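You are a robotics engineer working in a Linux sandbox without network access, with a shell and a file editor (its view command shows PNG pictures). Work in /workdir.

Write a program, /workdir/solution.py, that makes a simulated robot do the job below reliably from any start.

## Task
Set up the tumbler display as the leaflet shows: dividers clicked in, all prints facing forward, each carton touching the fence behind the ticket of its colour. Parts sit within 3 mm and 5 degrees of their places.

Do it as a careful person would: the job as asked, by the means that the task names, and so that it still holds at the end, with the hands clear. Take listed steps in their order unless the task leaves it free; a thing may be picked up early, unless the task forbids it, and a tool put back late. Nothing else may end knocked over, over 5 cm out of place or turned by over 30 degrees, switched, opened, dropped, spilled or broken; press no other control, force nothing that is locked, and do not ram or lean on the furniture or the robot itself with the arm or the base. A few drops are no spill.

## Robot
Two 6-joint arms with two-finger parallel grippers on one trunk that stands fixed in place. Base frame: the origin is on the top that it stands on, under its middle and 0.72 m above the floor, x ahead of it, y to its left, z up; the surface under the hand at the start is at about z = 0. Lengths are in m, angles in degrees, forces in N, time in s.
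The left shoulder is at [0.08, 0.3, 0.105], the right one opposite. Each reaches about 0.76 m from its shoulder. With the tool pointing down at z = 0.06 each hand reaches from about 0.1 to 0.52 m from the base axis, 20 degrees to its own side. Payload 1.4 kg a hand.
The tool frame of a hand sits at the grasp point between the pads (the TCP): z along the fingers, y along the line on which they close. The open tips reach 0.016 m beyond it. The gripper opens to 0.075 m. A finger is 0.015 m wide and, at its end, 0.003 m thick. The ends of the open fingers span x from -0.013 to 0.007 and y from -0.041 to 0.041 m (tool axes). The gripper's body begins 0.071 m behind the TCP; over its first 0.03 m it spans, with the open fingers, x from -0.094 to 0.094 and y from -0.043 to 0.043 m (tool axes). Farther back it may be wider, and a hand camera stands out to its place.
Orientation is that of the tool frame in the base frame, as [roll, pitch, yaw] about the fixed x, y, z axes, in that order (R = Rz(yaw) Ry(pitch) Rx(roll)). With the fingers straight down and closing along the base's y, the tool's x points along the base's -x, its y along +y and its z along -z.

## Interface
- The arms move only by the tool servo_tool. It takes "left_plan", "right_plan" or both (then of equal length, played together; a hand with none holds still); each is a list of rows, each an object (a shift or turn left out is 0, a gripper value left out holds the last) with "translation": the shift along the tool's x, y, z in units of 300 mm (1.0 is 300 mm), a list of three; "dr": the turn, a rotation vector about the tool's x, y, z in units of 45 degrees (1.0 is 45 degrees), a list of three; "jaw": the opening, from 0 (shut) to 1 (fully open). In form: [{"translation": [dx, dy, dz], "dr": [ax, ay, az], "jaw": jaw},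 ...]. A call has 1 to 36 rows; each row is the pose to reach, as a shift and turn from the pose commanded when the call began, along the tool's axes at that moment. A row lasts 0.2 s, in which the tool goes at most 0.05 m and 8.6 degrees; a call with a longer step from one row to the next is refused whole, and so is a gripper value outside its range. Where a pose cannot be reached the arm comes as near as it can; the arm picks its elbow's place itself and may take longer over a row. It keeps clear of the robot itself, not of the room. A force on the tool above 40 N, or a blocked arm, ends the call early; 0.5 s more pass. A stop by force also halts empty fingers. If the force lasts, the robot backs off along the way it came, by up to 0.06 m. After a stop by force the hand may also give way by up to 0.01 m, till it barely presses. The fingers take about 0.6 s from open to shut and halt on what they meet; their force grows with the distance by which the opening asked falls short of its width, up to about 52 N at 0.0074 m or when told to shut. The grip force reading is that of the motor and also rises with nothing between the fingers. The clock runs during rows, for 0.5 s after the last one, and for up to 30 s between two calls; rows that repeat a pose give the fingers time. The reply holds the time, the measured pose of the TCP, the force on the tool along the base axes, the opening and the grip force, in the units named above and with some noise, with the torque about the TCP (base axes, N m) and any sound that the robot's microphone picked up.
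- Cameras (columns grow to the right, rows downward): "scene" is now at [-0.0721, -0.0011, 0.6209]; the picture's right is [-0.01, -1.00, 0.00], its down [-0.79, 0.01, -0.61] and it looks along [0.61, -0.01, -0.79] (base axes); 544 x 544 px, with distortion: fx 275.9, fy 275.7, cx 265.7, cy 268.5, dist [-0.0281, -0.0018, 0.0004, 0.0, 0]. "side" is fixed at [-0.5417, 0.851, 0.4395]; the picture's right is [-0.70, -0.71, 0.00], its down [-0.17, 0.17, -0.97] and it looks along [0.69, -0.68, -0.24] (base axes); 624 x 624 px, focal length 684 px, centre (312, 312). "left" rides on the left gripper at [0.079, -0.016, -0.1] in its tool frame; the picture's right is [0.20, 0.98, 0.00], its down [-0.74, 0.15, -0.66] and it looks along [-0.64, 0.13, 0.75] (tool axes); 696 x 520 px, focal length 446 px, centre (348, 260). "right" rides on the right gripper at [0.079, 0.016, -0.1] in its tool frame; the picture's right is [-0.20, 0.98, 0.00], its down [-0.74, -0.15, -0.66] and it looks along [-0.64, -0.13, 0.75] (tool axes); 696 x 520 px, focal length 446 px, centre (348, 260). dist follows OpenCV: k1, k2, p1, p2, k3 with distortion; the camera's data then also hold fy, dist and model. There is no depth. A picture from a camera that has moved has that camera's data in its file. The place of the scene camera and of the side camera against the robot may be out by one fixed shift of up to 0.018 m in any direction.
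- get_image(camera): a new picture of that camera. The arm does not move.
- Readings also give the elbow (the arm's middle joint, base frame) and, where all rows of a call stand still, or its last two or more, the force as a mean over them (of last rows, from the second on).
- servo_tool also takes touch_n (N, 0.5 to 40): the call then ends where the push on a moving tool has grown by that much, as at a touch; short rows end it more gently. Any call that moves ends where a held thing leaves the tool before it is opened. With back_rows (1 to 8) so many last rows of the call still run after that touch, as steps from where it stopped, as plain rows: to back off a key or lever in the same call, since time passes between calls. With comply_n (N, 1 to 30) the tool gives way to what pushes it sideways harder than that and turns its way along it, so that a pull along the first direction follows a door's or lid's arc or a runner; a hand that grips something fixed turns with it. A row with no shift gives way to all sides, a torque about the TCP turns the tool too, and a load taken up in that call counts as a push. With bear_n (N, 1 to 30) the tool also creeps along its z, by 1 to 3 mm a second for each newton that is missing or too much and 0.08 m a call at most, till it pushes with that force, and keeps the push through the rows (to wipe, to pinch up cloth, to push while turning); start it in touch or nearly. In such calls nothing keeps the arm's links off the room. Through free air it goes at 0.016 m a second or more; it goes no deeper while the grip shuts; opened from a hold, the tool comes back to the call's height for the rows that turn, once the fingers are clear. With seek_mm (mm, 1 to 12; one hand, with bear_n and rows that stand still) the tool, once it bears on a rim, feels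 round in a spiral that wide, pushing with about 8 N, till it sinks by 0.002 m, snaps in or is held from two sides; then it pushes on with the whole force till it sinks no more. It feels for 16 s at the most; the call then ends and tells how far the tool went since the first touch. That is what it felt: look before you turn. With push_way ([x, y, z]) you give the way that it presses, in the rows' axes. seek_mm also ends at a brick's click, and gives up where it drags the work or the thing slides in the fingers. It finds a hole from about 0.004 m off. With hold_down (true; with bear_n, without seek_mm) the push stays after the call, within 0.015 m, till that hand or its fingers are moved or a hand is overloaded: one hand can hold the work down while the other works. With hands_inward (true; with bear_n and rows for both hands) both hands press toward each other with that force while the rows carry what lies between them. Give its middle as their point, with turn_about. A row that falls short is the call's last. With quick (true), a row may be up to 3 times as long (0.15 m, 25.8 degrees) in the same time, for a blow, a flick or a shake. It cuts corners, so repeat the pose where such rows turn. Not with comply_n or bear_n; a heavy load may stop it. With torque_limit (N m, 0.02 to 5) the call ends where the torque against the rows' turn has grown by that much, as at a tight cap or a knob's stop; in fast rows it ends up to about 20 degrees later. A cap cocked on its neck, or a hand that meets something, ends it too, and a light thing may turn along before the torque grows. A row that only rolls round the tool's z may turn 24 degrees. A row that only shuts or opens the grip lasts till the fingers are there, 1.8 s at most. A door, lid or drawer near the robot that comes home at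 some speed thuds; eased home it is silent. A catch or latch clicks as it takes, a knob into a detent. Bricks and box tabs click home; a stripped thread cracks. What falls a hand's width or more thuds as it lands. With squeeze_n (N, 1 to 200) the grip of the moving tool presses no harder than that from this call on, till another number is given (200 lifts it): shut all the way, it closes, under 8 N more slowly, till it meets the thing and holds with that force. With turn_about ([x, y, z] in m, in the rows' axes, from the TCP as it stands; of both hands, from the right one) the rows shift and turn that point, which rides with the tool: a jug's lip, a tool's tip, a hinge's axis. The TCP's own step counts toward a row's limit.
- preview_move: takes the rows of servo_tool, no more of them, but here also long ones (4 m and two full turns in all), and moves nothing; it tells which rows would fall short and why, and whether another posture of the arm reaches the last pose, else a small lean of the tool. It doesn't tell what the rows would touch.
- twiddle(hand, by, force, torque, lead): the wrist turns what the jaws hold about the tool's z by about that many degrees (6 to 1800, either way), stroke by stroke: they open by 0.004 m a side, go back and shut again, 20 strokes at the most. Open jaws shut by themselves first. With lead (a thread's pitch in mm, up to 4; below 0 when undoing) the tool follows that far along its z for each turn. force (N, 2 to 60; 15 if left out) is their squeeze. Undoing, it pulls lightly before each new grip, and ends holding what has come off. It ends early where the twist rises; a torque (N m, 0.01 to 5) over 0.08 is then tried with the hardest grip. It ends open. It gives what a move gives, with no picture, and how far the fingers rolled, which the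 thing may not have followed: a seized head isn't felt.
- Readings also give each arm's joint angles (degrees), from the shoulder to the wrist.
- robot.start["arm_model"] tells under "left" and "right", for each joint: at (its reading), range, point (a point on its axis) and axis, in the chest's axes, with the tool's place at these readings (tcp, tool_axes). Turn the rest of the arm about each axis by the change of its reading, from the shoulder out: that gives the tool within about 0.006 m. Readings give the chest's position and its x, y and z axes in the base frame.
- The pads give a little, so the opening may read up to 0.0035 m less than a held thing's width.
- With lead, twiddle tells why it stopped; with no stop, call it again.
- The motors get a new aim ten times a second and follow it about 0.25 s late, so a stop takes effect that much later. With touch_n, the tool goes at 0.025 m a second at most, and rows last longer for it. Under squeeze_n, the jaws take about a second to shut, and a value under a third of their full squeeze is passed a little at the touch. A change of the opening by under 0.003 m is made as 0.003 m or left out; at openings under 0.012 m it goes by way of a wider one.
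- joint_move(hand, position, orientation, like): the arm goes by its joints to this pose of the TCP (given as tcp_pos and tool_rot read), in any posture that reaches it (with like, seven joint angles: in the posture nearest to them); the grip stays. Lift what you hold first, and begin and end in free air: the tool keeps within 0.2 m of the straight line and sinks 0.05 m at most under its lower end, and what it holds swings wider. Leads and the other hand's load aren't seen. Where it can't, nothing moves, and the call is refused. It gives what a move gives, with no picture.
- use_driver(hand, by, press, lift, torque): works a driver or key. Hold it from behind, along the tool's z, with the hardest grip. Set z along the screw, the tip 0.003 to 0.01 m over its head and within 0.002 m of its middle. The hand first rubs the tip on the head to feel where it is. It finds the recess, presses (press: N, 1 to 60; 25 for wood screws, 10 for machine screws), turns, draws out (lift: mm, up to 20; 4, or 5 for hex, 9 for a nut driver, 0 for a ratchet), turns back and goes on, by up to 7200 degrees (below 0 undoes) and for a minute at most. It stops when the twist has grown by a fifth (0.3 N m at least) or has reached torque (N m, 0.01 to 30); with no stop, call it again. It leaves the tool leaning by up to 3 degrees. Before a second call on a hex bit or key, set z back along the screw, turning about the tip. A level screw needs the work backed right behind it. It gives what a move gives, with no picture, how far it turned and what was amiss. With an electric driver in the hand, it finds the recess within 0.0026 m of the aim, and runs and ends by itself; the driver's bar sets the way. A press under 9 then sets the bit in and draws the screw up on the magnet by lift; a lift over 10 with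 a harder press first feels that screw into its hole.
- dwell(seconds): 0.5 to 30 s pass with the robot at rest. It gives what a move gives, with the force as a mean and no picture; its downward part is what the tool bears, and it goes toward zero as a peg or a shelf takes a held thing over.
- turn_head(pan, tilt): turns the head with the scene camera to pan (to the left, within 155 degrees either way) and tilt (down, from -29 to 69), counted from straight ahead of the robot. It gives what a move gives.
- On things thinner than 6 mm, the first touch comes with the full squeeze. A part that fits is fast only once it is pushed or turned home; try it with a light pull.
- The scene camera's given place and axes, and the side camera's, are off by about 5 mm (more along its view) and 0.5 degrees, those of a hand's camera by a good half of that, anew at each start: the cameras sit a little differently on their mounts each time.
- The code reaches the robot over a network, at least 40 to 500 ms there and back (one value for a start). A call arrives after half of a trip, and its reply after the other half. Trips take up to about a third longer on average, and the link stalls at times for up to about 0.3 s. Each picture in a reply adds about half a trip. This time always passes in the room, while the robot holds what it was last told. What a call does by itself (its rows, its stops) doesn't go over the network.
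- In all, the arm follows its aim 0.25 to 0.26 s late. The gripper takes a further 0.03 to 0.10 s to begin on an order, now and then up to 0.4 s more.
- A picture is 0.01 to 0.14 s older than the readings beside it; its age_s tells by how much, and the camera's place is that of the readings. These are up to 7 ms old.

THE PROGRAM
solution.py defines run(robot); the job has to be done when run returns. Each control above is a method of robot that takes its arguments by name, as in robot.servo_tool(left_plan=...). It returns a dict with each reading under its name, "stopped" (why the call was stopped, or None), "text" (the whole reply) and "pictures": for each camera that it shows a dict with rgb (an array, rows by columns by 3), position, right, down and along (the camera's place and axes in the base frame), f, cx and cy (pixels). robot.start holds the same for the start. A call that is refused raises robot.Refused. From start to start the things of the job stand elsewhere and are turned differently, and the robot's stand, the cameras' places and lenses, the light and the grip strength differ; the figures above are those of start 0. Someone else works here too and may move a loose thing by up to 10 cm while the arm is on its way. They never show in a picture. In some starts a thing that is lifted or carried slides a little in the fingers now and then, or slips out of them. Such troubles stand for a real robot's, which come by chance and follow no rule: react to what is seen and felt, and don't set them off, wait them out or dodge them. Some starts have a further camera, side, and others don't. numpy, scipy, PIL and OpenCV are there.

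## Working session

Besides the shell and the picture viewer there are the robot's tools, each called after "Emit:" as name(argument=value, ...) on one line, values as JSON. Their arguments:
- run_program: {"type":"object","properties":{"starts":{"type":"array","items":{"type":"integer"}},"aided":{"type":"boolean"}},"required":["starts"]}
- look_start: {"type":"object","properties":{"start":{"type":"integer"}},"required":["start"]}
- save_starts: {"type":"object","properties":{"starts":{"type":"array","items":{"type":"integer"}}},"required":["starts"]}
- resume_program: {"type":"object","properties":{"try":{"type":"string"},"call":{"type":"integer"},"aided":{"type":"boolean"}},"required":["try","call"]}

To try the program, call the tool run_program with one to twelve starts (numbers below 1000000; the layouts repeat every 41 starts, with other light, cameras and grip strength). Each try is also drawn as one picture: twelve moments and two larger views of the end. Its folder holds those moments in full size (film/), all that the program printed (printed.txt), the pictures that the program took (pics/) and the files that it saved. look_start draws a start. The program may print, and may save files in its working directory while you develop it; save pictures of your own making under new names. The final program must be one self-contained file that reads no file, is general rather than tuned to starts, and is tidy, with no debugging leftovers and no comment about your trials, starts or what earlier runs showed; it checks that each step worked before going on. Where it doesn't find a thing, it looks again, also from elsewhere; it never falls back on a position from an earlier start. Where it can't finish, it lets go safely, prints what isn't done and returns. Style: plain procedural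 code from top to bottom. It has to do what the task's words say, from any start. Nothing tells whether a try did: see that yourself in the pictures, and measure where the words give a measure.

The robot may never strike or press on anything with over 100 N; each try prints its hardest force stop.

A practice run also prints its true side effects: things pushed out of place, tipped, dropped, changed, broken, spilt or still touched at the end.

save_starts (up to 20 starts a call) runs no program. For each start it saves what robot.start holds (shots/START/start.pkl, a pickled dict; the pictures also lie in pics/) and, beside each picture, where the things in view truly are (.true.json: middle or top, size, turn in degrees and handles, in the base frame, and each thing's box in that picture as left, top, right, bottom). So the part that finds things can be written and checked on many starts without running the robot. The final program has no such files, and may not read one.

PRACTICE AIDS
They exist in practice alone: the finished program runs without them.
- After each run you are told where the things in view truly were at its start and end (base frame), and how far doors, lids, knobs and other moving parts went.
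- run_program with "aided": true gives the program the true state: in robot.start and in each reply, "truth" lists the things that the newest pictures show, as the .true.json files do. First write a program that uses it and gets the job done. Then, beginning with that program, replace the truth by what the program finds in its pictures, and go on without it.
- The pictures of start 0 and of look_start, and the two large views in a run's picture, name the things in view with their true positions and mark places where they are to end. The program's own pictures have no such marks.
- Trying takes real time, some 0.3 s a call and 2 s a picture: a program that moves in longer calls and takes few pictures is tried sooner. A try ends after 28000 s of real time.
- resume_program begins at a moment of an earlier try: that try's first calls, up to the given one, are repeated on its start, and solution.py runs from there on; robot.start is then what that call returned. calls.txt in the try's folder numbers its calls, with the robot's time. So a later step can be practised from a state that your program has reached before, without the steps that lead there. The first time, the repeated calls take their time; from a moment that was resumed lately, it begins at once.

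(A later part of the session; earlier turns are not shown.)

```bash
cd /workdir; cat src/a_geometry* src/b_shapes* src/g_grasps*
```

```text
"""Sets up the tumbler display as its leaflet shows: header, dividers, fence, cartons, tickets.

All things are found by fitting their edges to the cameras' pictures. The deck is slid to where the arms can work
on it; each part is then taken from its rack, felt into its slot or lane, and looked at once it is in.
"""
import re
from contextlib import suppress
from functools import partial

import cv2
import numpy as np
from numpy.linalg import inv, norm
from scipy.ndimage import grey_erosion
from scipy.optimize import linear_sum_assignment
from scipy.spatial.transform import Rotation

MM, DEG = 0.001, np.pi / 180
RANDOM = np.random.default_rng(1)

# ---------------------------------------------------------------- poses


def turn(axis, angle):
    """The pose (or poses) turned about the x, y or z axis."""
    angle = np.asarray(angle, float)
    T = np.zeros(angle.shape + (4, 4))
    i, j = (axis + 1) % 3, (axis + 2) % 3
    T[..., axis, axis] = T[..., 3, 3] = 1
    T[..., i, i] = T[..., j, j] = np.cos(angle)
    T[..., j, i] = np.sin(angle)
    T[..., i, j] = -np.sin(angle)
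    return T


def shift(x=0.0, y=0.0, z=0.0):
    p = np.stack(np.broadcast_arrays(x, y, z), -1)
    T = np.zeros(p.shape[:-1] + (4, 4)) + np.eye(4)
    T[..., :3, 3] = p
    return T


def place(x, y, yaw, z=0.0):
    return shift(x, y, z) @ turn(2, yaw)


def pose(R, p):
    T = np.eye(4)
    T[:3, :3], T[:3, 3] = Rotation.from_matrix(R).as_matrix(), p
    return T


def nudge(v):
    """The pose for a shift v[:3] and a rotation vector v[3:]."""
    T = shift(*v[:3])
    T[:3, :3] = Rotation.from_rotvec(v[3:]).as_matrix()
    return T


def twist(T):
    """The shift and the rotation vector of a pose."""
    return np.r_[T[:3, 3], Rotation.from_matrix(T[:3, :3]).as_rotvec()]


def carry(T, points):
    return points @ np.swapaxes(T[..., :3, :3], -1, -2) + T[..., None, :3, 3]


def yaw_of(T):
    return np.arctan2(T[..., 1, 0], T[..., 0, 0])


def wrap(angle):
    return (angle + np.pi) % (2 * np.pi) - np.pi


# ---------------------------------------------------------------- the arms

HANDS = ('left', 'right')
SIDE = {'left': -1, 'right': 1}
# Where each arm is mounted, and that place shifted by the part of the tool's error that the joints don't explain.
MOUNT = {'left': np.array([0.06, 0.3, 0.105]), 'right': np.array([0.06, -0.3, 0.105])}
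BASE = dict(MOUNT)
SHOULDER, UPPER, FORE, WRIST, BEND = 0.02, 0.264, 0.25224, 0.0745, 0.24005
TOOL = np.array([0.044, 0.0, 0.1657])
LOW = np.array([-148, -88, 22, -88, -80, -118]) * DEG
HIGH = np.array([148, 118, 175, 88, 80, 118]) * DEG
OPENING = 0.075


def joint_frames(hand, q):
    """The frame after each of the six joints, and then the tool."""
    q = np.moveaxis(np.asarray(q, float), -1, 0)
    frames = [shift(*BASE[hand]) @ turn(2, q[0])]
    frames.append(frames[-1] @ shift(SHOULDER) @ turn(1, q[1]))
    frames.append(frames[-1] @ shift(z=UPPER) @ turn(1, q[2] - BEND))
    frames.append(frames[-1] @ shift(z=FORE) @ turn(1, q[3] + BEND))
    frames.append(frames[-1] @ shift(z=WRIST) @ turn(0, q[4]))
    frames.append(frames[-1] @ turn(2, q[5]))
    return frames + [frames[-1] @ shift(*TOOL)]


def fk(hand, q):
    return joint_frames(hand, q)[6]


def ik(hand, T):
    """Joint angles for tool poses. A pose out of reach gives an elbow beyond its limit."""
    R = T[..., :3, :3]
    w = T[..., :3, 3] - R @ TOOL - BASE[hand]
    pan = np.arctan2(w[..., 1], w[..., 0])
    M = turn(2, -pan)[..., :3, :3] @ R
    pitch = np.arctan2(M[..., 0, 2], M[..., 2, 2]) % (2 * np.pi)
    r = np.hypot(w[..., 0], w[..., 1]) - SHOULDER - WRIST * np.sin(pitch)
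    z = w[..., 2] - WRIST * np.cos(pitch)
    elbow = np.arccos(np.clip((r * r + z * z - UPPER ** 2 - FORE ** 2) / (2 * UPPER * FORE), -1, 1))
    lift = np.arctan2(r, z) - np.arctan2(FORE * np.sin(elbow), UPPER + FORE * np.cos(elbow))
    return np.stack([pan, lift, elbow + BEND, pitch - lift - elbow - BEND,
                     -np.arcsin(np.clip(M[..., 1, 2], -1, 1)), np.arctan2(M[..., 1, 0], M[..., 1, 1])], -1)


def jacobian(hand, q):
    """Shift and turn of the tool, along the base axes, for a turn of each joint."""
    frames = joint_frames(hand, q)
    axes = np.stack([F[..., :3, k] for F, k in zip(frames, (2, 1, 1, 1, 0, 2))], -2)
    levers = frames[6][..., None, :3, 3] - np.stack([F[..., :3, 3] for F in frames[:6]], -2)
    return np.swapaxes(np.concatenate([np.cross(axes, levers), axes], -1), -1, -2)


def read_angles(hand, T, q):
    """The motors' angles next to q with which the robot reads the tool pose T."""
    T, weight = shift(*BASE[hand] - MOUNT[hand]) @ T, np.repeat([1, 0.1], 3)
    for _ in range(2):
        now = fk(hand, q)
        miss = np.r_[T[:3, 3] - now[:3, 3], twist(T @ inv(now))[3:]] * weight
        J = jacobian(hand, q) * weight[:, None]
        q = q + np.linalg.solve(J.T @ J + 1e-5 * np.eye(6), J.T @ miss)
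    return q


def slack(q):
    """Degrees that are left to the nearest joint limit."""
    return np.minimum(q - LOW, HIGH - q).min(-1) / DEG


def camera_mount(hand):
    s = SIDE[hand]
    R = [[-0.2029 * s, -0.7386, -0.6429], [0.9792, -0.153 * s, -0.1332 * s], [0, -0.6565, 0.7543]]
    return pose(R, (0.0787, 0.01625 * s, -0.1))


# Balls (x, y, z, radius in mm) that cover the links, by the frame that they ride in.
LINK_BALLS = {1: [(0, 0, 70, 48), (0, 0, 130, 48), (0, 0, 190, 48), (0, 0, 264, 62)],
              2: [(-40, 0, 50, 50), (-32, 0, 105, 40), (-22, 0, 155, 40), (-11, 0, 205, 40), (0, 0, 252, 48)],
              3: [(-50, 0, 74, 38), (-72, 0, 74, 36), (-45, 0, 30, 30)]}
FINGER_BALLS = [(1, 0, 11, 5), (1, 1, 0, 6), (-8, 1, 0, 5), (0, 2, -15, 8), (-16, 2, -15, 8), (-27, 1, -16, 5),
                (-3, 6, -32, 11), (-27, 6, -32, 11), (-40, 2, -31, 6),
                (-6, 11, -52, 14), (-30, 11, -52, 14), (-48, 11, -55, 14)]
FINGERS = 2 * len(FINGER_BALLS)


def hand_balls(hand, width):
    s = SIDE[hand]
    balls = [(x, k * (y + width / 2 / MM), z, r) for x, y, z, r in FINGER_BALLS for k in (-1, 1)]
    balls += [(x, y, -81, 21) for x in (-11, -44, -77) for y in (-28, 0, 28)]
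    balls += [(-85, y, -80, 12) for y in (-35, -12, 12, 35)] + [(-44, 0, z, 32) for z in (-115, -145, -175, -195)]
    balls += [(88, 18 * s, -113, 21), (58, 14 * s, -117, 12), (34, 10 * s, -119, 12), (8, 6 * s, -120, 12)]
    return np.array(balls) * MM


def arm_balls(hand, q, at_tool):
    """Centres and radii of the balls of a whole arm, with the given ones at its tool."""
    frames = joint_frames(hand, q)
    parts = [(frames[k], np.array(b) * MM) for k, b in LINK_BALLS.items()] + [(frames[6], at_tool)]
    return np.concatenate([carry(T, b[:, :3]) for T, b in parts], -2), np.concatenate([b[:, 3] for _, b in parts])


def box(T, size, at=(0, 0, 0)):
    """A box of a size in mm that stands on the point `at` (mm) of the frame T."""
    half = np.array(size) * MM / 2
    return inv(T @ shift(*np.array(at) * MM) @ shift(z=half[2])), half


def gap(centres, radii, boxes):
    """The least distance between each set of balls and the boxes."""
    points = np.ascontiguousarray(centres.reshape(-1, 3).T, np.float32)
    least = np.ones(points.shape[1], np.float32)
    for to_box, half in boxes:
        to_box = to_box.astype(np.float32)
        d = np.abs(to_box[:3, :3] @ points + to_box[:3, 3:]) - half[:, None].astype(np.float32)
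        out = np.maximum(d, 0)
        least = np.minimum(least, np.sqrt((out * out).sum(0)) + np.minimum(d.max(0), 0))
    return (least.reshape(centres.shape[:-1]) - radii).min(-1)

# ---------------------------------------------------------------- shapes of the things
# In mm, in a frame at the middle of a thing's foot: x along it, z up, its front toward -y.

SIZE = {'deck': (250, 172, 18), 'header': (210, 4, 190), 'divider': (108, 4, 56), 'fence': (210, 3, 36),
        'ticket': (48, 3, 38), 'carton': (56, 56, 125)}
RIDGE = ((224, 12, 38), (0, 72, 0))
# Slots in the deck: middle, length along x and y, and height of the rim.
DECK_SLOTS = ([(0, 72, 211.4, 5.2, 38), (0, -52, 211.6, 4.2, 18)]
              + [(x, 8, 5.2, 81.2, 18) for x in (-99, -33, 33, 99)] + [(x, -75, 49.3, 4.2, 18) for x in (-66, 0, 66)])


def ring(x, y, length, width, z):
    corners = [(x + a * length / 2, y + b * width / 2, z) for a, b in ((-1, -1), (1, -1), (1, 1), (-1, 1))]
    return [(corners[i - 1], corners[i]) for i in range(4)]


def box_edges(size, at=(0, 0, 0)):
    low, high = ring(at[0], at[1], *size[:2], at[2]), ring(at[0], at[1], *size[:2], at[2] + size[2])
    return low + high + [(a[0], b[0]) for a, b in zip(low, high)]


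def shape(edges, blocks, step=4, darks=()):
    """Points along the edges with their directions, and the solid blocks.
    A dark edge has a dark hollow to its left, seen from above."""
    points, ways, dark = [], [], []
    for k, (a, b) in enumerate(np.array(list(edges) + list(darks), float)):
        n = max(1, int(norm(b - a) / step))
        points += [a + (b - a) * (i + 0.5) / n for i in range(n)]
        ways += [(b - a) / norm(b - a)] * n
        dark += [k >= len(edges)] * n
    return {'points': np.array(points) * MM, 'ways': np.array(ways), 'dark': np.array(dark), 'blocks': blocks}


def plate(size, radius=0, tab=None):
    """An upright plate with round upper corners, which may stand on a tab (length, height)."""
    length, thick, height = size
    foot, low = tab or (length, 0)
    half = [(0, 0), (foot / 2, 0), (foot / 2, low), (length / 2, low)]
    half += [(length / 2 - radius * (1 - np.cos(a)), height - radius * (1 - np.sin(a)))
             for a in np.arange(4) * 30 * DEG]
    half.append((0, height))
    lines = [(a, b) for a, b in zip(half, half[1:]) if a != b]
    edges = [((k * a[0], y, a[1]), (k * b[0], y, b[1]))
             for a, b in lines for k in (-1, 1) for y in (-thick / 2, thick / 2)]
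    corners = {half[1], half[3], half[-2]} - ({half[-2]} if radius else set())
    edges += [((k * x, -thick / 2, z), (k * x, thick / 2, z)) for x, z in corners for k in (-1, 1)]
    blocks = [((min(foot, length - 2 * radius), thick, height), (0, 0, 0)),
              ((length, thick, height - low - radius), (0, 0, low))]
    return shape(edges, blocks[:2 if radius else 1], 2 + length / 100)


def joined(parts):
    """One shape for several, each at its pose."""
    return {'points': np.vstack([carry(T, part['points']) for part, T in parts]),
            'ways': np.vstack([part['ways'] @ T[:3, :3].T for part, T in parts]),
            'dark': np.concatenate([part['dark'] for part, _ in parts])}


def block(size, at=(0, 0, 0)):
    return shape(box_edges(size, at), [(size, at)], 3)


SHAPES = {
    'deck': shape(box_edges(SIZE['deck']) + box_edges((224, 12, 20), (0, 72, 18)) + [((-125, -64, 18), (125, -64, 18))],
                  [(SIZE['deck'], (0, 0, 0)), RIDGE], 5, sum((ring(*slot) for slot in DECK_SLOTS), [])),
    'header': plate(SIZE['header']),
    'divider': plate(SIZE['divider'], 11.5, (80, 10)),
    'fence': plate(SIZE['fence'], 5),
    'ticket': plate(SIZE['ticket']),
    'carton': block(SIZE['carton']),
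    'header rack': block((227, 71, 21), (0, -22.5, 0)),
    'divider rack': block((100, 150, 15.5)),
    'ticket rack': block((192, 26, 15)),
    'leaflet stand': shape([((-210, 0, 0), (210, 0, 0))], []),
    'leaflet': block((420, 3, 306)),
    'spot': shape(ring(0, 0, 200, 200, 20) + ring(0, 0, 70, 70, 20), []),
}

# Room to stay out of: the brackets at the racks' ends, the wall, and what may stand behind the header and the leaflet.
KEEP_OUT = {'header rack': [((271, 24, 11), (0, -22.5, 0)), ((700, 400, 150), (-100, 320, 0)),
                            ((3000, 400, 1500), (0, 540, 0))],
            'divider rack': [((24, 194, 11), (0, 0, 0))], 'ticket rack': [((236, 22, 11), (0, 0, 0))],
            'leaflet': [((420, 250, 306), (0, 125, 0))]}
LEAFLET_LEAN = turn(0, -30 * DEG)
# A thing that has fallen on its back, against the point under its middle.
LYING = {kind: shift(0, -height / 2 * MM, thick / 2 * MM) @ turn(0, -90 * DEG)
         for kind, (_, thick, height) in SIZE.items()}
# The parts that stand in each rack, with the places of their slots.
RACKS = {'header rack': {'header': shift(z=0.005), 'fence': shift(0, -0.046, 0.005)},
         'divider rack': {f'divider {k + 1}': shift(0, 0.04 * k - 0.06, 0.006) for k in range(4)},
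         'ticket rack': {f'ticket {k + 1}': shift(0.062 * (k - 1), 0, 0.005) for k in range(3)},
         'leaflet stand': {'leaflet': LEAFLET_LEAN}}

# ---------------------------------------------------------------- choosing grasps

# The steps of the leaflet: each part with its place along the deck, in mm.
LANES = {'yellow': -66, 'pink': 0, 'blue': 66}
STEPS = ([('header', 0)] + [('divider', x) for x in (-99, -33, 33, 99)] + [('fence', 0)]
         + [(kind, x) for kind in ('carton', 'ticket') for x in LANES.values()])
# For each kind of thing, in m and degrees: the opening to come with and to let go with, how far the hand stands
# back, how far it lifts, the length of the foot, its depth in the deck, the tilt and lean to go in with and how
# deep, by how many mm and degrees it may seem off its place in the end, and the opening to pinch its edges.
HANDLING = {
    'header': dict(opening=0.03, loose=0.016, back=0.06, lift=0.027, foot=0.21, depth=0.031, tilt=4.5, lean=5,
                   deep=0.006, within=(3, 3, 4, 5, 2, 3)),
    'divider': dict(opening=0.022, loose=0.014, back=0.045, lift=0.035, foot=0.08, depth=0.01, tilt=6, lean=7,
                    deep=0.006, within=(4, 4, 5, 7, 5, 5), wide=0.072),
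    'fence': dict(opening=0.022, loose=0.012, back=0.04, lift=0.035, foot=0.21, depth=0.011, tilt=5, lean=5,
                  deep=0.006, within=(3, 3, 4, 9, 2, 3), wide=0.052),
    'ticket': dict(opening=0.02, loose=0.012, back=0.035, lift=0.035, foot=0.048, depth=0.011, tilt=7, lean=17,
                   deep=0.003, within=(3, 3, 4, 9, 5, 5), wide=0.062),
    'carton': dict(opening=0.075, loose=0.07, back=0.06, lift=0.03, foot=0.056, depth=0.0, tilt=9, lean=2.5,
                   within=(4.5, 2.4, 3, 5, 5, 4.5)),
    'deck': dict(opening=0.036, loose=0.03, back=0.04, lift=0.0)}
PRESS = {'divider': 26}
NARROW = 0.009


def homes(kind, x):
    """The place of a part on the deck; a plain part may go in either way round."""
    y = {'header': 72, 'divider': 8, 'fence': -52, 'ticket': -75, 'carton': -22.5}[kind]
    rim = 38 if kind == 'header' else 18
    turns = {'divider': [90, -90], 'fence': [0, 180]}.get(kind, [0])
    return place(x * MM, y * MM, np.array(turns) * DEG, rim * MM - HANDLING[kind]['depth'])


def parts_for(kind, x):
    """The parts that are still to be set and would do for a step."""
    return [name for name, thing in THINGS.items() if thing['kind'] == kind and not thing.get('done')
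            and LANES.get(thing.get('colour'), x) == x]


def grasp_set(kind):
    """Poses of the tool on a thing, how much each is disliked, and the way back from it in the tool's axes.
    The deck is held by its ridge. The hand comes to the header's sides and to a ticket's corners from aside."""
    tilts = np.arange(-60, 61, 7.5)
    if kind == 'header':
        spots = [(x, 160, a) for x in np.linspace(-75, 75, 5) for a in tilts]
        spots += [(k * 80, z, k * a) for k in (-1, 1) for z in (65, 80, 100, 130, 160) for a in np.arange(25, 101, 10)]
    else:
        xs, zs = {'divider': (np.arange(-24, 25, 12), [38]), 'fence': (np.arange(-82.5, 83, 16.5), [34]),
                  'carton': ([0], [107, 92]), 'ticket': ([-6, 0, 6], [37]),
                  'deck': (np.arange(-90, 91, 30), [38])}[kind]
        spots = [(x, z - 6 * abs(np.sin(a * DEG)) * (kind != 'deck'), a) for x in xs for z in zs for a in tilts]
        spots += [(k * 24, 35, k * a) for k in (-1, 1) for a in (30, 35, 40) if kind == 'ticket']
        spots += [(0, 70, k * 90) for k in (-1, 1) if kind == 'carton']
    faces = np.arange(0, 360, 90 if kind == 'carton' else 180) * DEG
    poses = np.array([shift(y=RIDGE[1][1] * MM * (kind == 'deck')) @ turn(2, face) @ shift(x * MM, 0, z * MM)
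                      @ turn(1, np.pi + a * DEG) for x, z, a in spots for face in faces])
    best = {'header': 35, 'fence': 45}.get(kind, 0)
    dislike = [abs(abs(x) - best) / SIZE[kind][0] + (a / 70) ** 2 * (0.2 if kind == 'header' else 1)
               for x, _, a in spots]
    body = hand_balls('right', 0)[FINGERS:] * (1, 0, 1, 1)
    free = gap(carry(poses, body[:, :3]), body[:, 3], [box(np.eye(4), SIZE[kind])]) > 0.003
    away = np.tile([0, 0, -HANDLING[kind]['back']], (len(poses), 1))
    aside = np.abs(poses[:, 0, 3]) > {'header': 0.078, 'ticket': 0.02}.get(kind, 1)
    away[aside] = poses[aside, 0, :3] * np.sign(poses[aside, :1, 3]) * (HANDLING[kind]['back'] - 0.005)
    deep = (kind == 'carton') & (poses[:, 2, 3] < 0.095)
    away[deep, 2] -= 0.012
    dislike = np.repeat(dislike, len(faces)) + 0.55 * aside * (kind == 'ticket') - 0.3 * deep
    return poses[free], dislike[free], shift(*away[free].T)


GRASPS = {kind: grasp_set(kind) for kind in HANDLING}


def entering(kind, end, side, at, tilt=1.0, lean=1.0):
    """The pose of a part against its place. It tilts to one end and leans to one side, so that one corner of its
    foot is the lowest; that corner is this far from where it is to end."""
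    how = HANDLING[kind]
    corner = shift(end * how['foot'] / 2)
    return (corner @ shift(*at) @ turn(0, -side * lean * how['lean'] * DEG)
            @ turn(1, end * tilt * how['tilt'] * DEG) @ inv(corner))


# A ticket goes in leaning forward, for the hand has no room before the cartons. Then the opened
# fingers stand it up, so that it drops home: they are where they would hold it in this pose.
TICKET_GUIDE = shift(0, -0.0025, 0.04) @ turn(0, 22 * DEG) @ shift(z=-0.03)
# The poses of the tool from which it nudges a plate upright, how much each is disliked, and the opening to come with.
FENCE_SPOTS = [(x, a, face) for x in np.linspace(-0.099, 0.099, 13) for a in (-0.5, -0.25, 0, 0.25, 0.5)
               for face in (0, np.pi)]
NUDGES = {'ticket': (TICKET_GUIDE @ GRASPS['ticket'][0], GRASPS['ticket'][1], 0.02),
          'fence': (np.array([shift(x, -0.009, 0.028) @ turn(0, 33 * DEG) @ turn(2, face) @ shift(z=0.007 * abs(a))
                              @ turn(1, np.pi + a) @ shift(z=-0.016) for x, a, face in FENCE_SPOTS]),
                    np.array([3 * abs(x) + a * a for x, a, _ in FENCE_SPOTS]), 0)}


def taking(kind, T):
    """The poses that the tool passes to take a thing at T, for each grasp."""
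    G = T @ GRASPS[kind][0]
    return np.stack([G, G @ GRASPS[kind][2], shift(z=HANDLING[kind]['lift']) @ G])


def setting(kind, T, grasps=None):
    """The poses that the tool passes to set a part into its place T, for each grasp."""
    if kind == 'carton':
        above = shift(z=0.06) @ T @ entering(kind, 1, 1, (0.003, 0.008, 0), lean=0)
    else:
        above = T @ entering(kind, 1, -1, (0, 0, 0.03 + HANDLING[kind]['depth']), 0, kind == 'ticket')
    seated, (G, _, away) = T @ TICKET_GUIDE if kind == 'ticket' else T, grasps or GRASPS[kind]
    return np.stack([seated @ G, seated @ G @ away, above @ G])


def ease(hand, poses, opening, boxes, press=0, leeway=0):
    """How easily the arm takes all poses along the first axis, and presses down in the first with a force:
    from 0 (just) to 1; below 0 it can't. In the later ones, where the hand stands back or lifts, the tool may lean."""
    q = ik(hand, poses)
    q[1, ..., 3] -= np.clip(q[1, ..., 3] - 75 * DEG, 0, 8 * DEG)
    q[2:, ..., 3] -= np.clip(q[2:, ..., 3] - 83 * DEG, 0, 4 * DEG)
    score = np.minimum((slack(q - ARMS[hand]['bias']).min(0) - 1) / 20, 1)
    some = score > 0
    if press and some.any():
        aim = q[0, some] - press * jacobian(hand, q[0, some])[:, 2] / STIFFNESS
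        room = clearance(hand, aim, hand_balls(hand, 0)[FINGERS:], ROOM[1:], False) / 0.015
        score[some] = np.minimum(score[some], np.minimum(slack(aim - ARMS[hand]['bias']) / 10 + 0.2, room))
    if boxes and some.any():
        balls = hand_balls(hand, opening)
        body = clearance(hand, q[:, some], balls[FINGERS:], boxes, False, leeway) / 0.015
        fingers = (gap(carry(poses[:, some], balls[:FINGERS, :3]), balls[:FINGERS, 3], boxes) + 0.002) / 0.005
        score[some] = np.minimum(score[some], np.minimum(body, fingers).min(0))
    return score


def off_base(hand, tools, opening):
    """How far the fingers at these poses, as the motors read them, are from the zone kept free round the base."""
    balls = hand_balls(hand, opening)[:FINGERS]
    centres = carry(fk(hand, motor_angles(hand, ik(hand, tools))), balls[:, :3]) - BASE[hand]
    return (norm(centres[..., :2], axis=-1) - balls[:, 3]).min(-1) - 0.061


def ease_to_take(hand, kind, T, boxes):
    """How easily a hand takes a thing at T, for each grasp. For a ticket, it may come close to the arm's own base."""
    poses = taking(kind, T)
    if kind != 'ticket':
        return ease(hand, poses, HANDLING[kind]['opening'], boxes)
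    room = off_base(hand, poses[0], NARROW) + 0.008 * (np.abs(GRASPS[kind][0][:, 0, 3]) > 0.02)
    return np.minimum(ease(hand, poses, HANDLING[kind]['opening'], boxes, leeway=0.008), room / 0.02)


def grasp_scores(name, sources, places):
    """For each hand, each pair of a source and a place, and each grasp: how well it brings a part there."""
    kind = THINGS[name]['kind']
    boxes, how = obstacles(name), HANDLING[kind]
    both = np.array([np.minimum(ease_to_take(hand, kind, sources[:, None], boxes),
                                ease(hand, setting(kind, places[:, None]), how['loose'], boxes, PRESS.get(kind)))
                     for hand in HANDS])
    tried = THINGS[name].setdefault('tried', np.zeros((2, 1, both.shape[-1])))
    return np.where(both > 0, np.sqrt(np.abs(both)) - 0.5 * GRASPS[kind][1] - tried, -np.inf)


def best_grasp(name, places):
    """The score, hand, grasp and place with which a part gets most easily to one of these places (base frame)."""
    scores = grasp_scores(name, pose_of(name)[None], places)
    hand, k, grasp = np.unravel_index(scores.argmax(), scores.shape)
    return scores.max(), HANDS[hand], grasp, k
```

```bash
cd /workdir; cat src/h_parts*
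```

```text
# ---------------------------------------------------------------- taking and setting the parts
# The thing 'place' is where the held part is to go: on the deck, or back in its rack.

GENTLE = 9


def lose(name):
    THINGS[name]['lost'] = True
    raise Trouble(f'the {name} is not where it was')


def lies(name):
    return THINGS[name]['on'] is None and pose_of(name)[2, 2] < 0.5


def upright(name):
    """A thing's pose, but for the lean of a small plate in its slot: closing fingers take that out."""
    T = pose_of(name)
    return T if name == 'header' or lies(name) else place(*T[:2, 3], yaw_of(T), T[2, 3])


def spare_base(hand, goal, opening):
    """Shifts a pose of the tool along the pads, by as little as keeps the fingers off the arm's own base."""
    along = np.cross(goal[:3, 1], (0, 0, 1))
    goals = shift(*np.outer(along * np.sign(along @ (goal[:3, 3] - BASE[hand])), np.arange(11) * MM)) @ goal
    return goals[np.minimum(off_base(hand, goals, opening), 0.001).argmax()]


def close_on(hand, name, chosen, thickness):
    """Comes up to a thing, looking as it goes, and grips it with the chosen grasp. Gives that grasp's pose."""
    kind, base = THINGS[name]['kind'], THINGS[name]['on']
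    grasp, _, away = (part[chosen] for part in GRASPS[kind])
    opening = HANDLING[kind]['opening']
    if kind == 'ticket' and off_base(hand, upright(name) @ grasp, opening) < 0.003:
        opening = NARROW
    approach(hand, upright(name) @ grasp @ away, name, opening)
    doubt(name, IN_SLOT if base else ON_TABLE)
    for ahead in (0.5, 0):
        if name not in look([hand], *[base] * bool(base), name) and (ahead or not base):
            lose(name)
        ARMS[hand]['away'] = shift(*away[:3, 3] * (1 - ahead))
        goals = [upright(name) @ grasp @ shift(*away[:3, 3] * k) for k in (ahead + 0.4, ahead)]
        if glide(hand, [spare_base(hand, goal, opening) for goal in goals]):
            raise Trouble(f'the hand met something on its way to the {name}')
    stop = all(grip(hand, 0, GENTLE if kind == 'carton' else 200) for _ in range(2))
    DEV.say('  gripped', ARMS[hand]['width'], f(inv(pose_of(name) @ grasp) @ pose_of(hand)))  #D
    if stop or not max(EMPTY, thickness - 0.0035) < ARMS[hand]['width'] < thickness + 0.002:
        grip(hand, opening)
        lose(name)
    return grasp


def let_go(hand, opening):
    """Opens the fingers and draws the hand back the way it came."""
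    grip(hand, opening)
    away, ARMS[hand]['away'] = ARMS[hand]['away'], None
    glide(hand, [pose_of(hand) @ away])


def in_lane(name):
    """Tells whether this is a carton that is down in its lane."""
    if name not in CARTONS:
        return False
    miss = twist(inv(pose_of('deck') @ homes('carton', LANES[THINGS[name]['colour']])[0]) @ pose_of(name))
    return (np.abs(miss) < (0.01, 0.05, 0.03, 0.25, 0.25, 0.25)).all()


def take(hand, name, chosen):
    """Takes a part with this grasp and lifts it out."""
    kind = THINGS[name]['kind']
    THINGS[name]['tried'][HANDS.index(hand), 0, chosen] += 0.15 * (kind != 'carton' or in_lane(name))
    grasp = close_on(hand, name, chosen, SIZE[kind][1] * MM)
    start = upright(name)
    lift = 0.006 if in_lane(name) else HANDLING[kind]['lift'] + (THINGS[name]['on'] == 'deck') * 0.02
    x, _, z, _, pitch, _ = twist(inv(grasp) @ inv(start) @ pose_of(hand))
    held = grasp @ shift(x, 0, z) @ turn(1, pitch)
    seat = (THINGS[name]['on'], THINGS[name]['at']) if THINGS[name]['on'] and kind != 'carton' else None
    set_thing(name, hand, inv(held), [0] * 6, retries=0, seat=seat)
    if glide(hand, [shift(z=lift) @ start @ held]):
        raise Trouble(f'the {name} did not come out')
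    slid(name, (2.5, 0.3, 2.5, 0.5, 2, 0.5))
    look([hand], name)


def tool_for(name, T):
    """The tool's pose with a held part at the pose T against its place."""
    return pose_of('place') @ T @ inv(THINGS[name]['at'])


def put(hand, name, stages, end=0, step=0.003):
    """Takes a held part through stages against its place: a pose each, and the force (N)
    with which the middle or an end of its foot is to push there."""
    foot, stages = pose_of('place') @ shift(end * HANDLING[THINGS[name]['kind']]['foot'] / 2), stages[:1] + stages
    pushes = [push(force, foot) for _, force in stages]
    stop = glide(hand, [tool_for(name, T) for T, _ in stages], step, pushes, angle=1.2)
    if stop:
        raise Trouble(f'with the {name}: {stop}')


def offset(name, end=0):
    """Where the middle or an end of a part's foot is against its place, and how it is turned."""
    corner = shift(end * HANDLING[THINGS[name]['kind']]['foot'] / 2)
    return twist(inv(pose_of('place') @ corner) @ pose_of(name) @ corner)


def measure(eyes, name, end=0):
    """Looks at a part and at what it is to go into, and gives its offset. A carton in its lane can do without
    being seen: there it is set by feel, and checked once the hand is off it."""
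    base = THINGS['place']['on']
    if THINGS[name]['on'] in HANDS:
        slid(name, IN_HAND)
    found = look(eyes, base, name)
    for thing in (base, name):
        if thing not in found and thing not in look({*eyes, 'scene'}, thing) and not in_lane(name):
            lose(thing)
    DEV.say('  offset', f(offset(name, end)), 'sd', f(np.sqrt(np.diag(doubt_between(name, base, pose_of(name))))), [ARMS[h]['force'] for h in HANDS if riders_of(h)])  #D
    DEV.check(name)  #D
    return offset(name, end)


def observe(hand, name):
    """Brings the other hand to where it sees a held part at its place. Gives the cameras to look with."""
    watching = watch(other(hand), name, THINGS['place']['on'])
    return [other(hand)] * watching + [hand] + ['scene'] * (name == 'header' or not watching)


def feel(hand, name, end, pose_for, at, way, mark, most, load=0.0, peck=0.0):
    """Slides a corner of a held part from a point along a way, bearing down with a load (N), until it has passed
    a mark on that way or holds against the most push. Gives where it got to, and whether it was held. With a
    peck (N) the corner is pressed down wherever it catches, and counts as held only if it then sinks."""
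    way, force = np.array(way), 0.0
    if peck:
        put(hand, name, [(pose_for(at), (0, 0, -peck))], end)
    start = now = offset(name, end)[:3]
    for _ in range(36):
        here = at + way * ((now - at) @ way)
        put(hand, name, [(pose_for(here + 0.0015 * way), force * way - (0, 0, load))], end)
        before, now = now, offset(name, end)[:3]
        gone = (now - before) @ way
        DEV.trail.append(np.r_[now / MM, force])  #D
        if peck and (now[2] < max(start[2], before[2] - 0.0006) or force > 1.2):
            here = at + way * ((now - at) @ way - 0.0005 * force)
            put(hand, name, [(pose_for(here), -0.4 * way - (0, 0, peck))], end)
            DEV.trail.append(np.r_[offset(name, end)[:3] / MM, -peck])  #D
            if offset(name, end)[2] < start[2] - 0.0017:
                DEV.felt(way, start, True)  #D
                return offset(name, end)[:3], True
        force = max(0.0, force + 0.5 * (gone < 0.0007) - 0.4 * (gone > 0.0025))
        if force > most or now @ way > mark:
            break
    DEV.felt(way, start, force > most and not peck)  #D
    return now, force > most and not peck


def bearable(name, end):
    """The pushes (N) along a held plate and down that a corner of its foot takes without its turning in the fingers."""
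    x, _, z = inv(THINGS[name]['at'])[:3, 3]
    lever = abs(end * HANDLING[THINGS[name]['kind']]['foot'] / 2 - x)
    return np.clip(0.22 / z, 1.4, 2.4), np.clip(0.25 / lever, 2, 3.5)


def find_slot(hand, name):
    """Lowers one corner of a held plate beside its slot, and feels for the slot and then for its end.
    The place is moved to where it was felt. Gives that end and the side that the plate leans to."""
    kind, goal, rim = THINGS[name]['kind'], THINGS['place']['at'], THINGS['place']['depth']
    ways = [(end, side) for end in (-1, 1) for side in (-1, 1) if kind != 'ticket' or side < 0]
    q = ik(hand, np.array([[tool_for(name, entering(kind, *way, (0, 0, z))) for way in ways]
                           for z in (rim + 0.02, rim - 0.005)]))
    room = np.minimum(clearance(hand, q, hand_balls(hand, 0.004), obstacles()) / MM, slack(q)).min(0)
    liking = [2 * bearable(name, end)[1] + 2 * end * goal[1, 0] - 3 * side * goal[1, 1] * (kind == 'fence')
              for end, side in ways]
    end, side = ways[(np.minimum(room, 12) + liking - 20 * (room < 0)).argmax()]
    DEV.say('  ways', g(room), end, side, g(bearable(name, end)))  #D
    pose_for, inset = partial(entering, kind, end, side), 0.005 - 0.002 * (end * goal[1, 0] < -0.5)
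    along, down = bearable(name, end)
    approach(hand, tool_for(name, pose_for((-end * inset, -side * 0.003, rim + 0.03))), 'place')
    eyes = observe(hand, name)
    for back in (0.0035, 0.005, 0.0025, 0.0065):
        measure(eyes, name, end)
        at = np.array([-end * inset, -side * back, rim + 0.007])
        glide(hand, [tool_for(name, pose_for(at + (0, 0, z))) for z in (0.006, 0.003)], 0.005)
        measure(eyes, name, end)
        corner = pose_of('place') @ shift(end * HANDLING[kind]['foot'] / 2)
        settle(hand, tool_for(name, pose_for(at)), corner[:3, 3] + (0, 0, at[2]))
        top, rests = feel(hand, name, end, pose_for, at, (0, 0, -1), 0.006 - rim, 1.4)
        at[2] = top[2] - 0.001
        now, sunk = feel(hand, name, end, pose_for, at, (0, side, 0), 0.005, 3.4, 1.3, down) if rests else (top, False)
        if sunk and abs(now[1]) < 0.0045:
            at[1:] = now[1], top[2] - HANDLING[kind]['deep']
            now, stops = feel(hand, name, end, pose_for, at, (end, 0, 0), 0.009, along, 0.8)
            put(hand, name, [(pose_for((now[0], *at[1:])), (0, 0, -1.5))], end)
            now = offset(name, end)[:3]
            DEV.say('  felt', f(now - (0, 0, rim)), 'top', f(top - (0, 0, rim)), stops)  #D
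            if stops and now[2] < top[2] - 0.0012:
                THINGS['place']['at'] = goal @ shift(end * max(end * now[0] - 0.0008, -0.0025), now[1], top[2] - rim)
                return end, side
        glide(hand, [shift(z=rim + 0.014 - offset(name, end)[2]) @ pose_of(hand)], 0.005)
    raise Trouble(f'the {name} does not find its slot')


def check_seat(name, across=np.inf):
    """Takes a close look at a part that was set in, and a second one if it seems off. Tells whether it sits right,
    and no farther to one side than given."""
    kind, thing, sideways = THINGS[name]['kind'], THINGS[name], []
    limits = np.array(HANDLING[kind]['within']) * np.repeat([MM, DEG], 3)
    facing, sizes = (ANYHOW, (3, 7, 0.5, 0.5, 0.5, 3)) if kind == 'carton' else (FACE_ON, (1, 0.7, 3, 3.5, 1.5, 0.4))
    set_thing('place', thing['on'], thing['home'], [0] * 6)
    thing['at'] = thing['home']
    for hand in best_eyes(name, facing) * 2:
        set_thing(name, thing['on'], thing['home'], sizes)
        if inspect(name, [hand], facing):
            DEV.say('  seat', name, f(offset(name)))  #D
            DEV.check(name)  #D
            sideways.append(offset(name)[0])
            right = (np.abs(offset(name)) <= limits).all() and abs(np.mean(sideways)) < across
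            if right or len(sideways) == 2:
                return right
    return False if sideways else lose(name)


def release(hand, name, across=np.inf):
    """Lets a part go in its place and checks that it sits there."""
    set_thing(name, THINGS['place']['on'], THINGS[name]['home'], IN_SLOT)
    let_go(hand, HANDLING[THINGS[name]['kind']]['loose'])
    if not check_seat(name, across):
        raise Trouble(f'the {name} does not sit right')


def insert(hand, name):
    """Sets a held plate into its slot and presses it home; a divider must click."""
    kind, rim = THINGS[name]['kind'], THINGS['place']['depth']
    ARMS[hand]['heard'] = ''
    end, side = find_slot(hand, name)
    force = (end * 0.8 * bearable(name, end)[0], 0, -1.5)
    levelling = [(entering(kind, end, side, (end * 0.001, 0, rim - deep), tilt, lean), force)
                 for deep, tilt, lean in ((0.006, 1, 1), (0.006, 1, 0), (0.008, 0, 0))]
    put(hand, name, levelling + [(np.eye(4), (0, 0, -2))], end)
    DEV.say('  level', f(offset(name)))  #D
    if max(offset(name, end)[2] for end in (-1, 1)) > rim - 0.001:
        raise Trouble(f'the {name} sticks on the rim of its slot')
    clicks, before = kind == 'divider' and THINGS['place']['on'] == 'deck', 2
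    for force in (12, 18, 24, 30, 35) if clicks else (4, 7, 11):
        put(hand, name, [(np.eye(4), (0, 0, -before)), (np.eye(4), (0, 0, -force))])
        DEV.say('  press', force, f(offset(name)), ARMS[hand]['force'], [x for x in ARMS[hand]['heard'].splitlines() if 'heard' in x])  #D
        before, home = force, 'snap' in ARMS[hand]['heard'] if clicks else offset(name)[2] < 0.001
        if home:
            break
    put(hand, name, [(np.eye(4), (0, 0, -force)) for force in (before, 1, 0)], step=0.006)
    if not home and (clicks or offset(name)[2] > rim / 2):
        raise Trouble(f'the {name} does not go home')
    release(hand, name)


def top_of(hand, name):
    """How far forward the top of a seated plate leans in the play of its slot, as a hand's camera sees it;
    NaN if it doesn't."""
    thing = THINGS[name]
    set_thing(name, thing['on'], thing['home'], (0.7, 0.4, 0.4, 4.2, 0.3, 0.3))
    found = name in look([hand], thing['on'], name)
    top = inv(thing['home']) @ thing['at'] @ shift(z=SIZE[thing['kind']][2] * MM)
    DEV.say('  lean', name, found, g(-top[1, 3] / MM), ARMS[hand]['width'])  #D
    DEV.check(name)  #D
    return -top[1, 3] if found else np.nan


def leans(name):
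    """Looks along a seated plate from two places. Tells whether it leans by nearly all of its play; for the fence,
    which the cartons back, only forward counts."""
    tops = []
    for hand in np.repeat(best_eyes(name, EDGE_ON), 2):
        if len(tops) < 2:
            park(other(hand))
            top = top_of(hand, name) if watch(hand, name, THINGS[name]['on'], facing=EDGE_ON) else np.nan
            tops += [] if np.isnan(top) else [top]
    top = sum(tops) / max(1, len(tops))
    return top > 0.0012 if name == 'fence' else abs(top) > 0.002


def tip_ticket(hand, name, guide):
    """Rocks a ticket between the opened fingers, so that it drops home, and leans it back as far as it goes.
    Then the hand stands still and the fingers close by small steps, until the ticket is just past upright.
    That draws its foot to the middle of the slot, where it can't lean far to either side."""
    ARMS[hand]['away'] = inv(guide) @ shift(z=0.03) @ guide
    swinging = shift(z=-0.096 - carry(guide, spots((-13, 7), [0], [16]))[:, 2].min()) @ guide
    for _ in range(5):
        for opening, y in ((0.013, 2.5), (0.013, -2.5), (0.013, 7), (0.013, 2.5), (0.024, -3.5)):
            if abs(ARMS[hand]['width'] - opening) > 0.002:
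                grip(hand, opening)
            glide(hand, [pose_of('place') @ shift(z=0.125) @ turn(0, y / 96) @ swinging], 0.002)
        start = top_of(hand, name)
        if np.isnan(start):
            continue
        for opening in np.arange(23, 5, -1) * MM:
            grip(hand, opening + 0.0042)
            grip(hand, opening)
            if top_of(hand, name) - start > 0.0037:
                break
        grip(hand, max(0.02, opening + 0.0042))
        if 0.0035 < top_of(hand, name) - start < 0.0049:
            break
    let_go(hand, ARMS[hand]['width'])


def nudge_plate(name):
    """Brings a hand to a plate that leans, and stands it up: a ticket between the opened fingers, the fence
    with the shut ones from the front, each time a little farther. Tells whether a hand gets there."""
    thing = THINGS[name]
    guides, dislike, opening = NUDGES[thing['kind']]
    tools = pose_of('place') @ guides
    eases = np.array([ease(hand, np.stack([tools, shift(z=0.03) @ tools]), opening, obstacles(name)) for hand in HANDS])
    if eases.max() <= 0:
        return False
    idle = np.c_[[parked(hand) for hand in HANDS]]
    liking = eases - 0.5 * dislike + RANDOM.uniform(0, 0.15, eases.shape) - 0.2 * idle
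    k, chosen = np.unravel_index(np.where(eases > 0, liking, -9).argmax(), eases.shape)
    hand, guide = HANDS[k], guides[chosen]
    DEV.say('NUDGE', name, hand, f(guide), eases.max())  #D
    park(other(hand))
    approach(hand, pose_of('place') @ shift(z=0.03) @ guide, name, opening)
    ARMS[hand]['away'] = inv(guide) @ shift(0, -0.012 * (name == 'fence'), 0.03) @ guide
    advance = [(0, 0.0055 + 0.0015 * thing['nudges'], 0)] * (name == 'fence')
    for at in [(0, 0, 0.016), (0, 0, 0)] + advance:
        look([hand], thing['on'], name)
        goal = pose_of('place') @ shift(*at) @ guide
        settle(hand, goal, (goal @ shift(z=0.016))[:3, 3])
    thing['nudges'] += 1
    if name == 'fence':
        DEV.check(name)  #D
        let_go(hand, 0)
    else:
        tip_ticket(hand, name, guide)
    return True


def straighten(name):
    """Nudges a seated plate for as long as it leans in its slot, three times at the most. The fence is nudged once
    in any case, for the cartons leave it leaning forward."""
    thing = THINGS[name]
    while not check_seat(name) or name == 'fence' and not thing['nudges'] or leans(name):
        if thing['nudges'] >= 3 or not nudge_plate(name):
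            print(f'The {name} may lean in its slot.')
            return


def insert_ticket(hand, name):
    """Puts a ticket's foot into its slot, then stands it up with the opened fingers, so that it drops home."""
    rim = THINGS['place']['depth']
    end, side = find_slot(hand, name)
    put(hand, name, [(entering('ticket', end, side, (end * 0.001, 0, rim - 0.004), tilt), (end * 1.5, 0, -1.5))
                     for tilt in (1, 0, 0)], end)
    DEV.say('  level', f(offset(name)))  #D
    if max(offset(name, end)[2] for end in (-1, 1)) > rim - 0.0008:
        raise Trouble(f'the {name} sticks on the rim of its slot')
    put(hand, name, [(inv(pose_of('place')) @ pose_of(name), (0, 0, 0))])
    guide = TICKET_GUIDE @ inv(THINGS[name]['at'])
    set_thing(name, THINGS['place']['on'], THINGS[name]['home'], IN_SLOT)
    grip(hand, 0.008)
    tip_ticket(hand, name, guide)
    if not check_seat(name):
        straighten(name)
```

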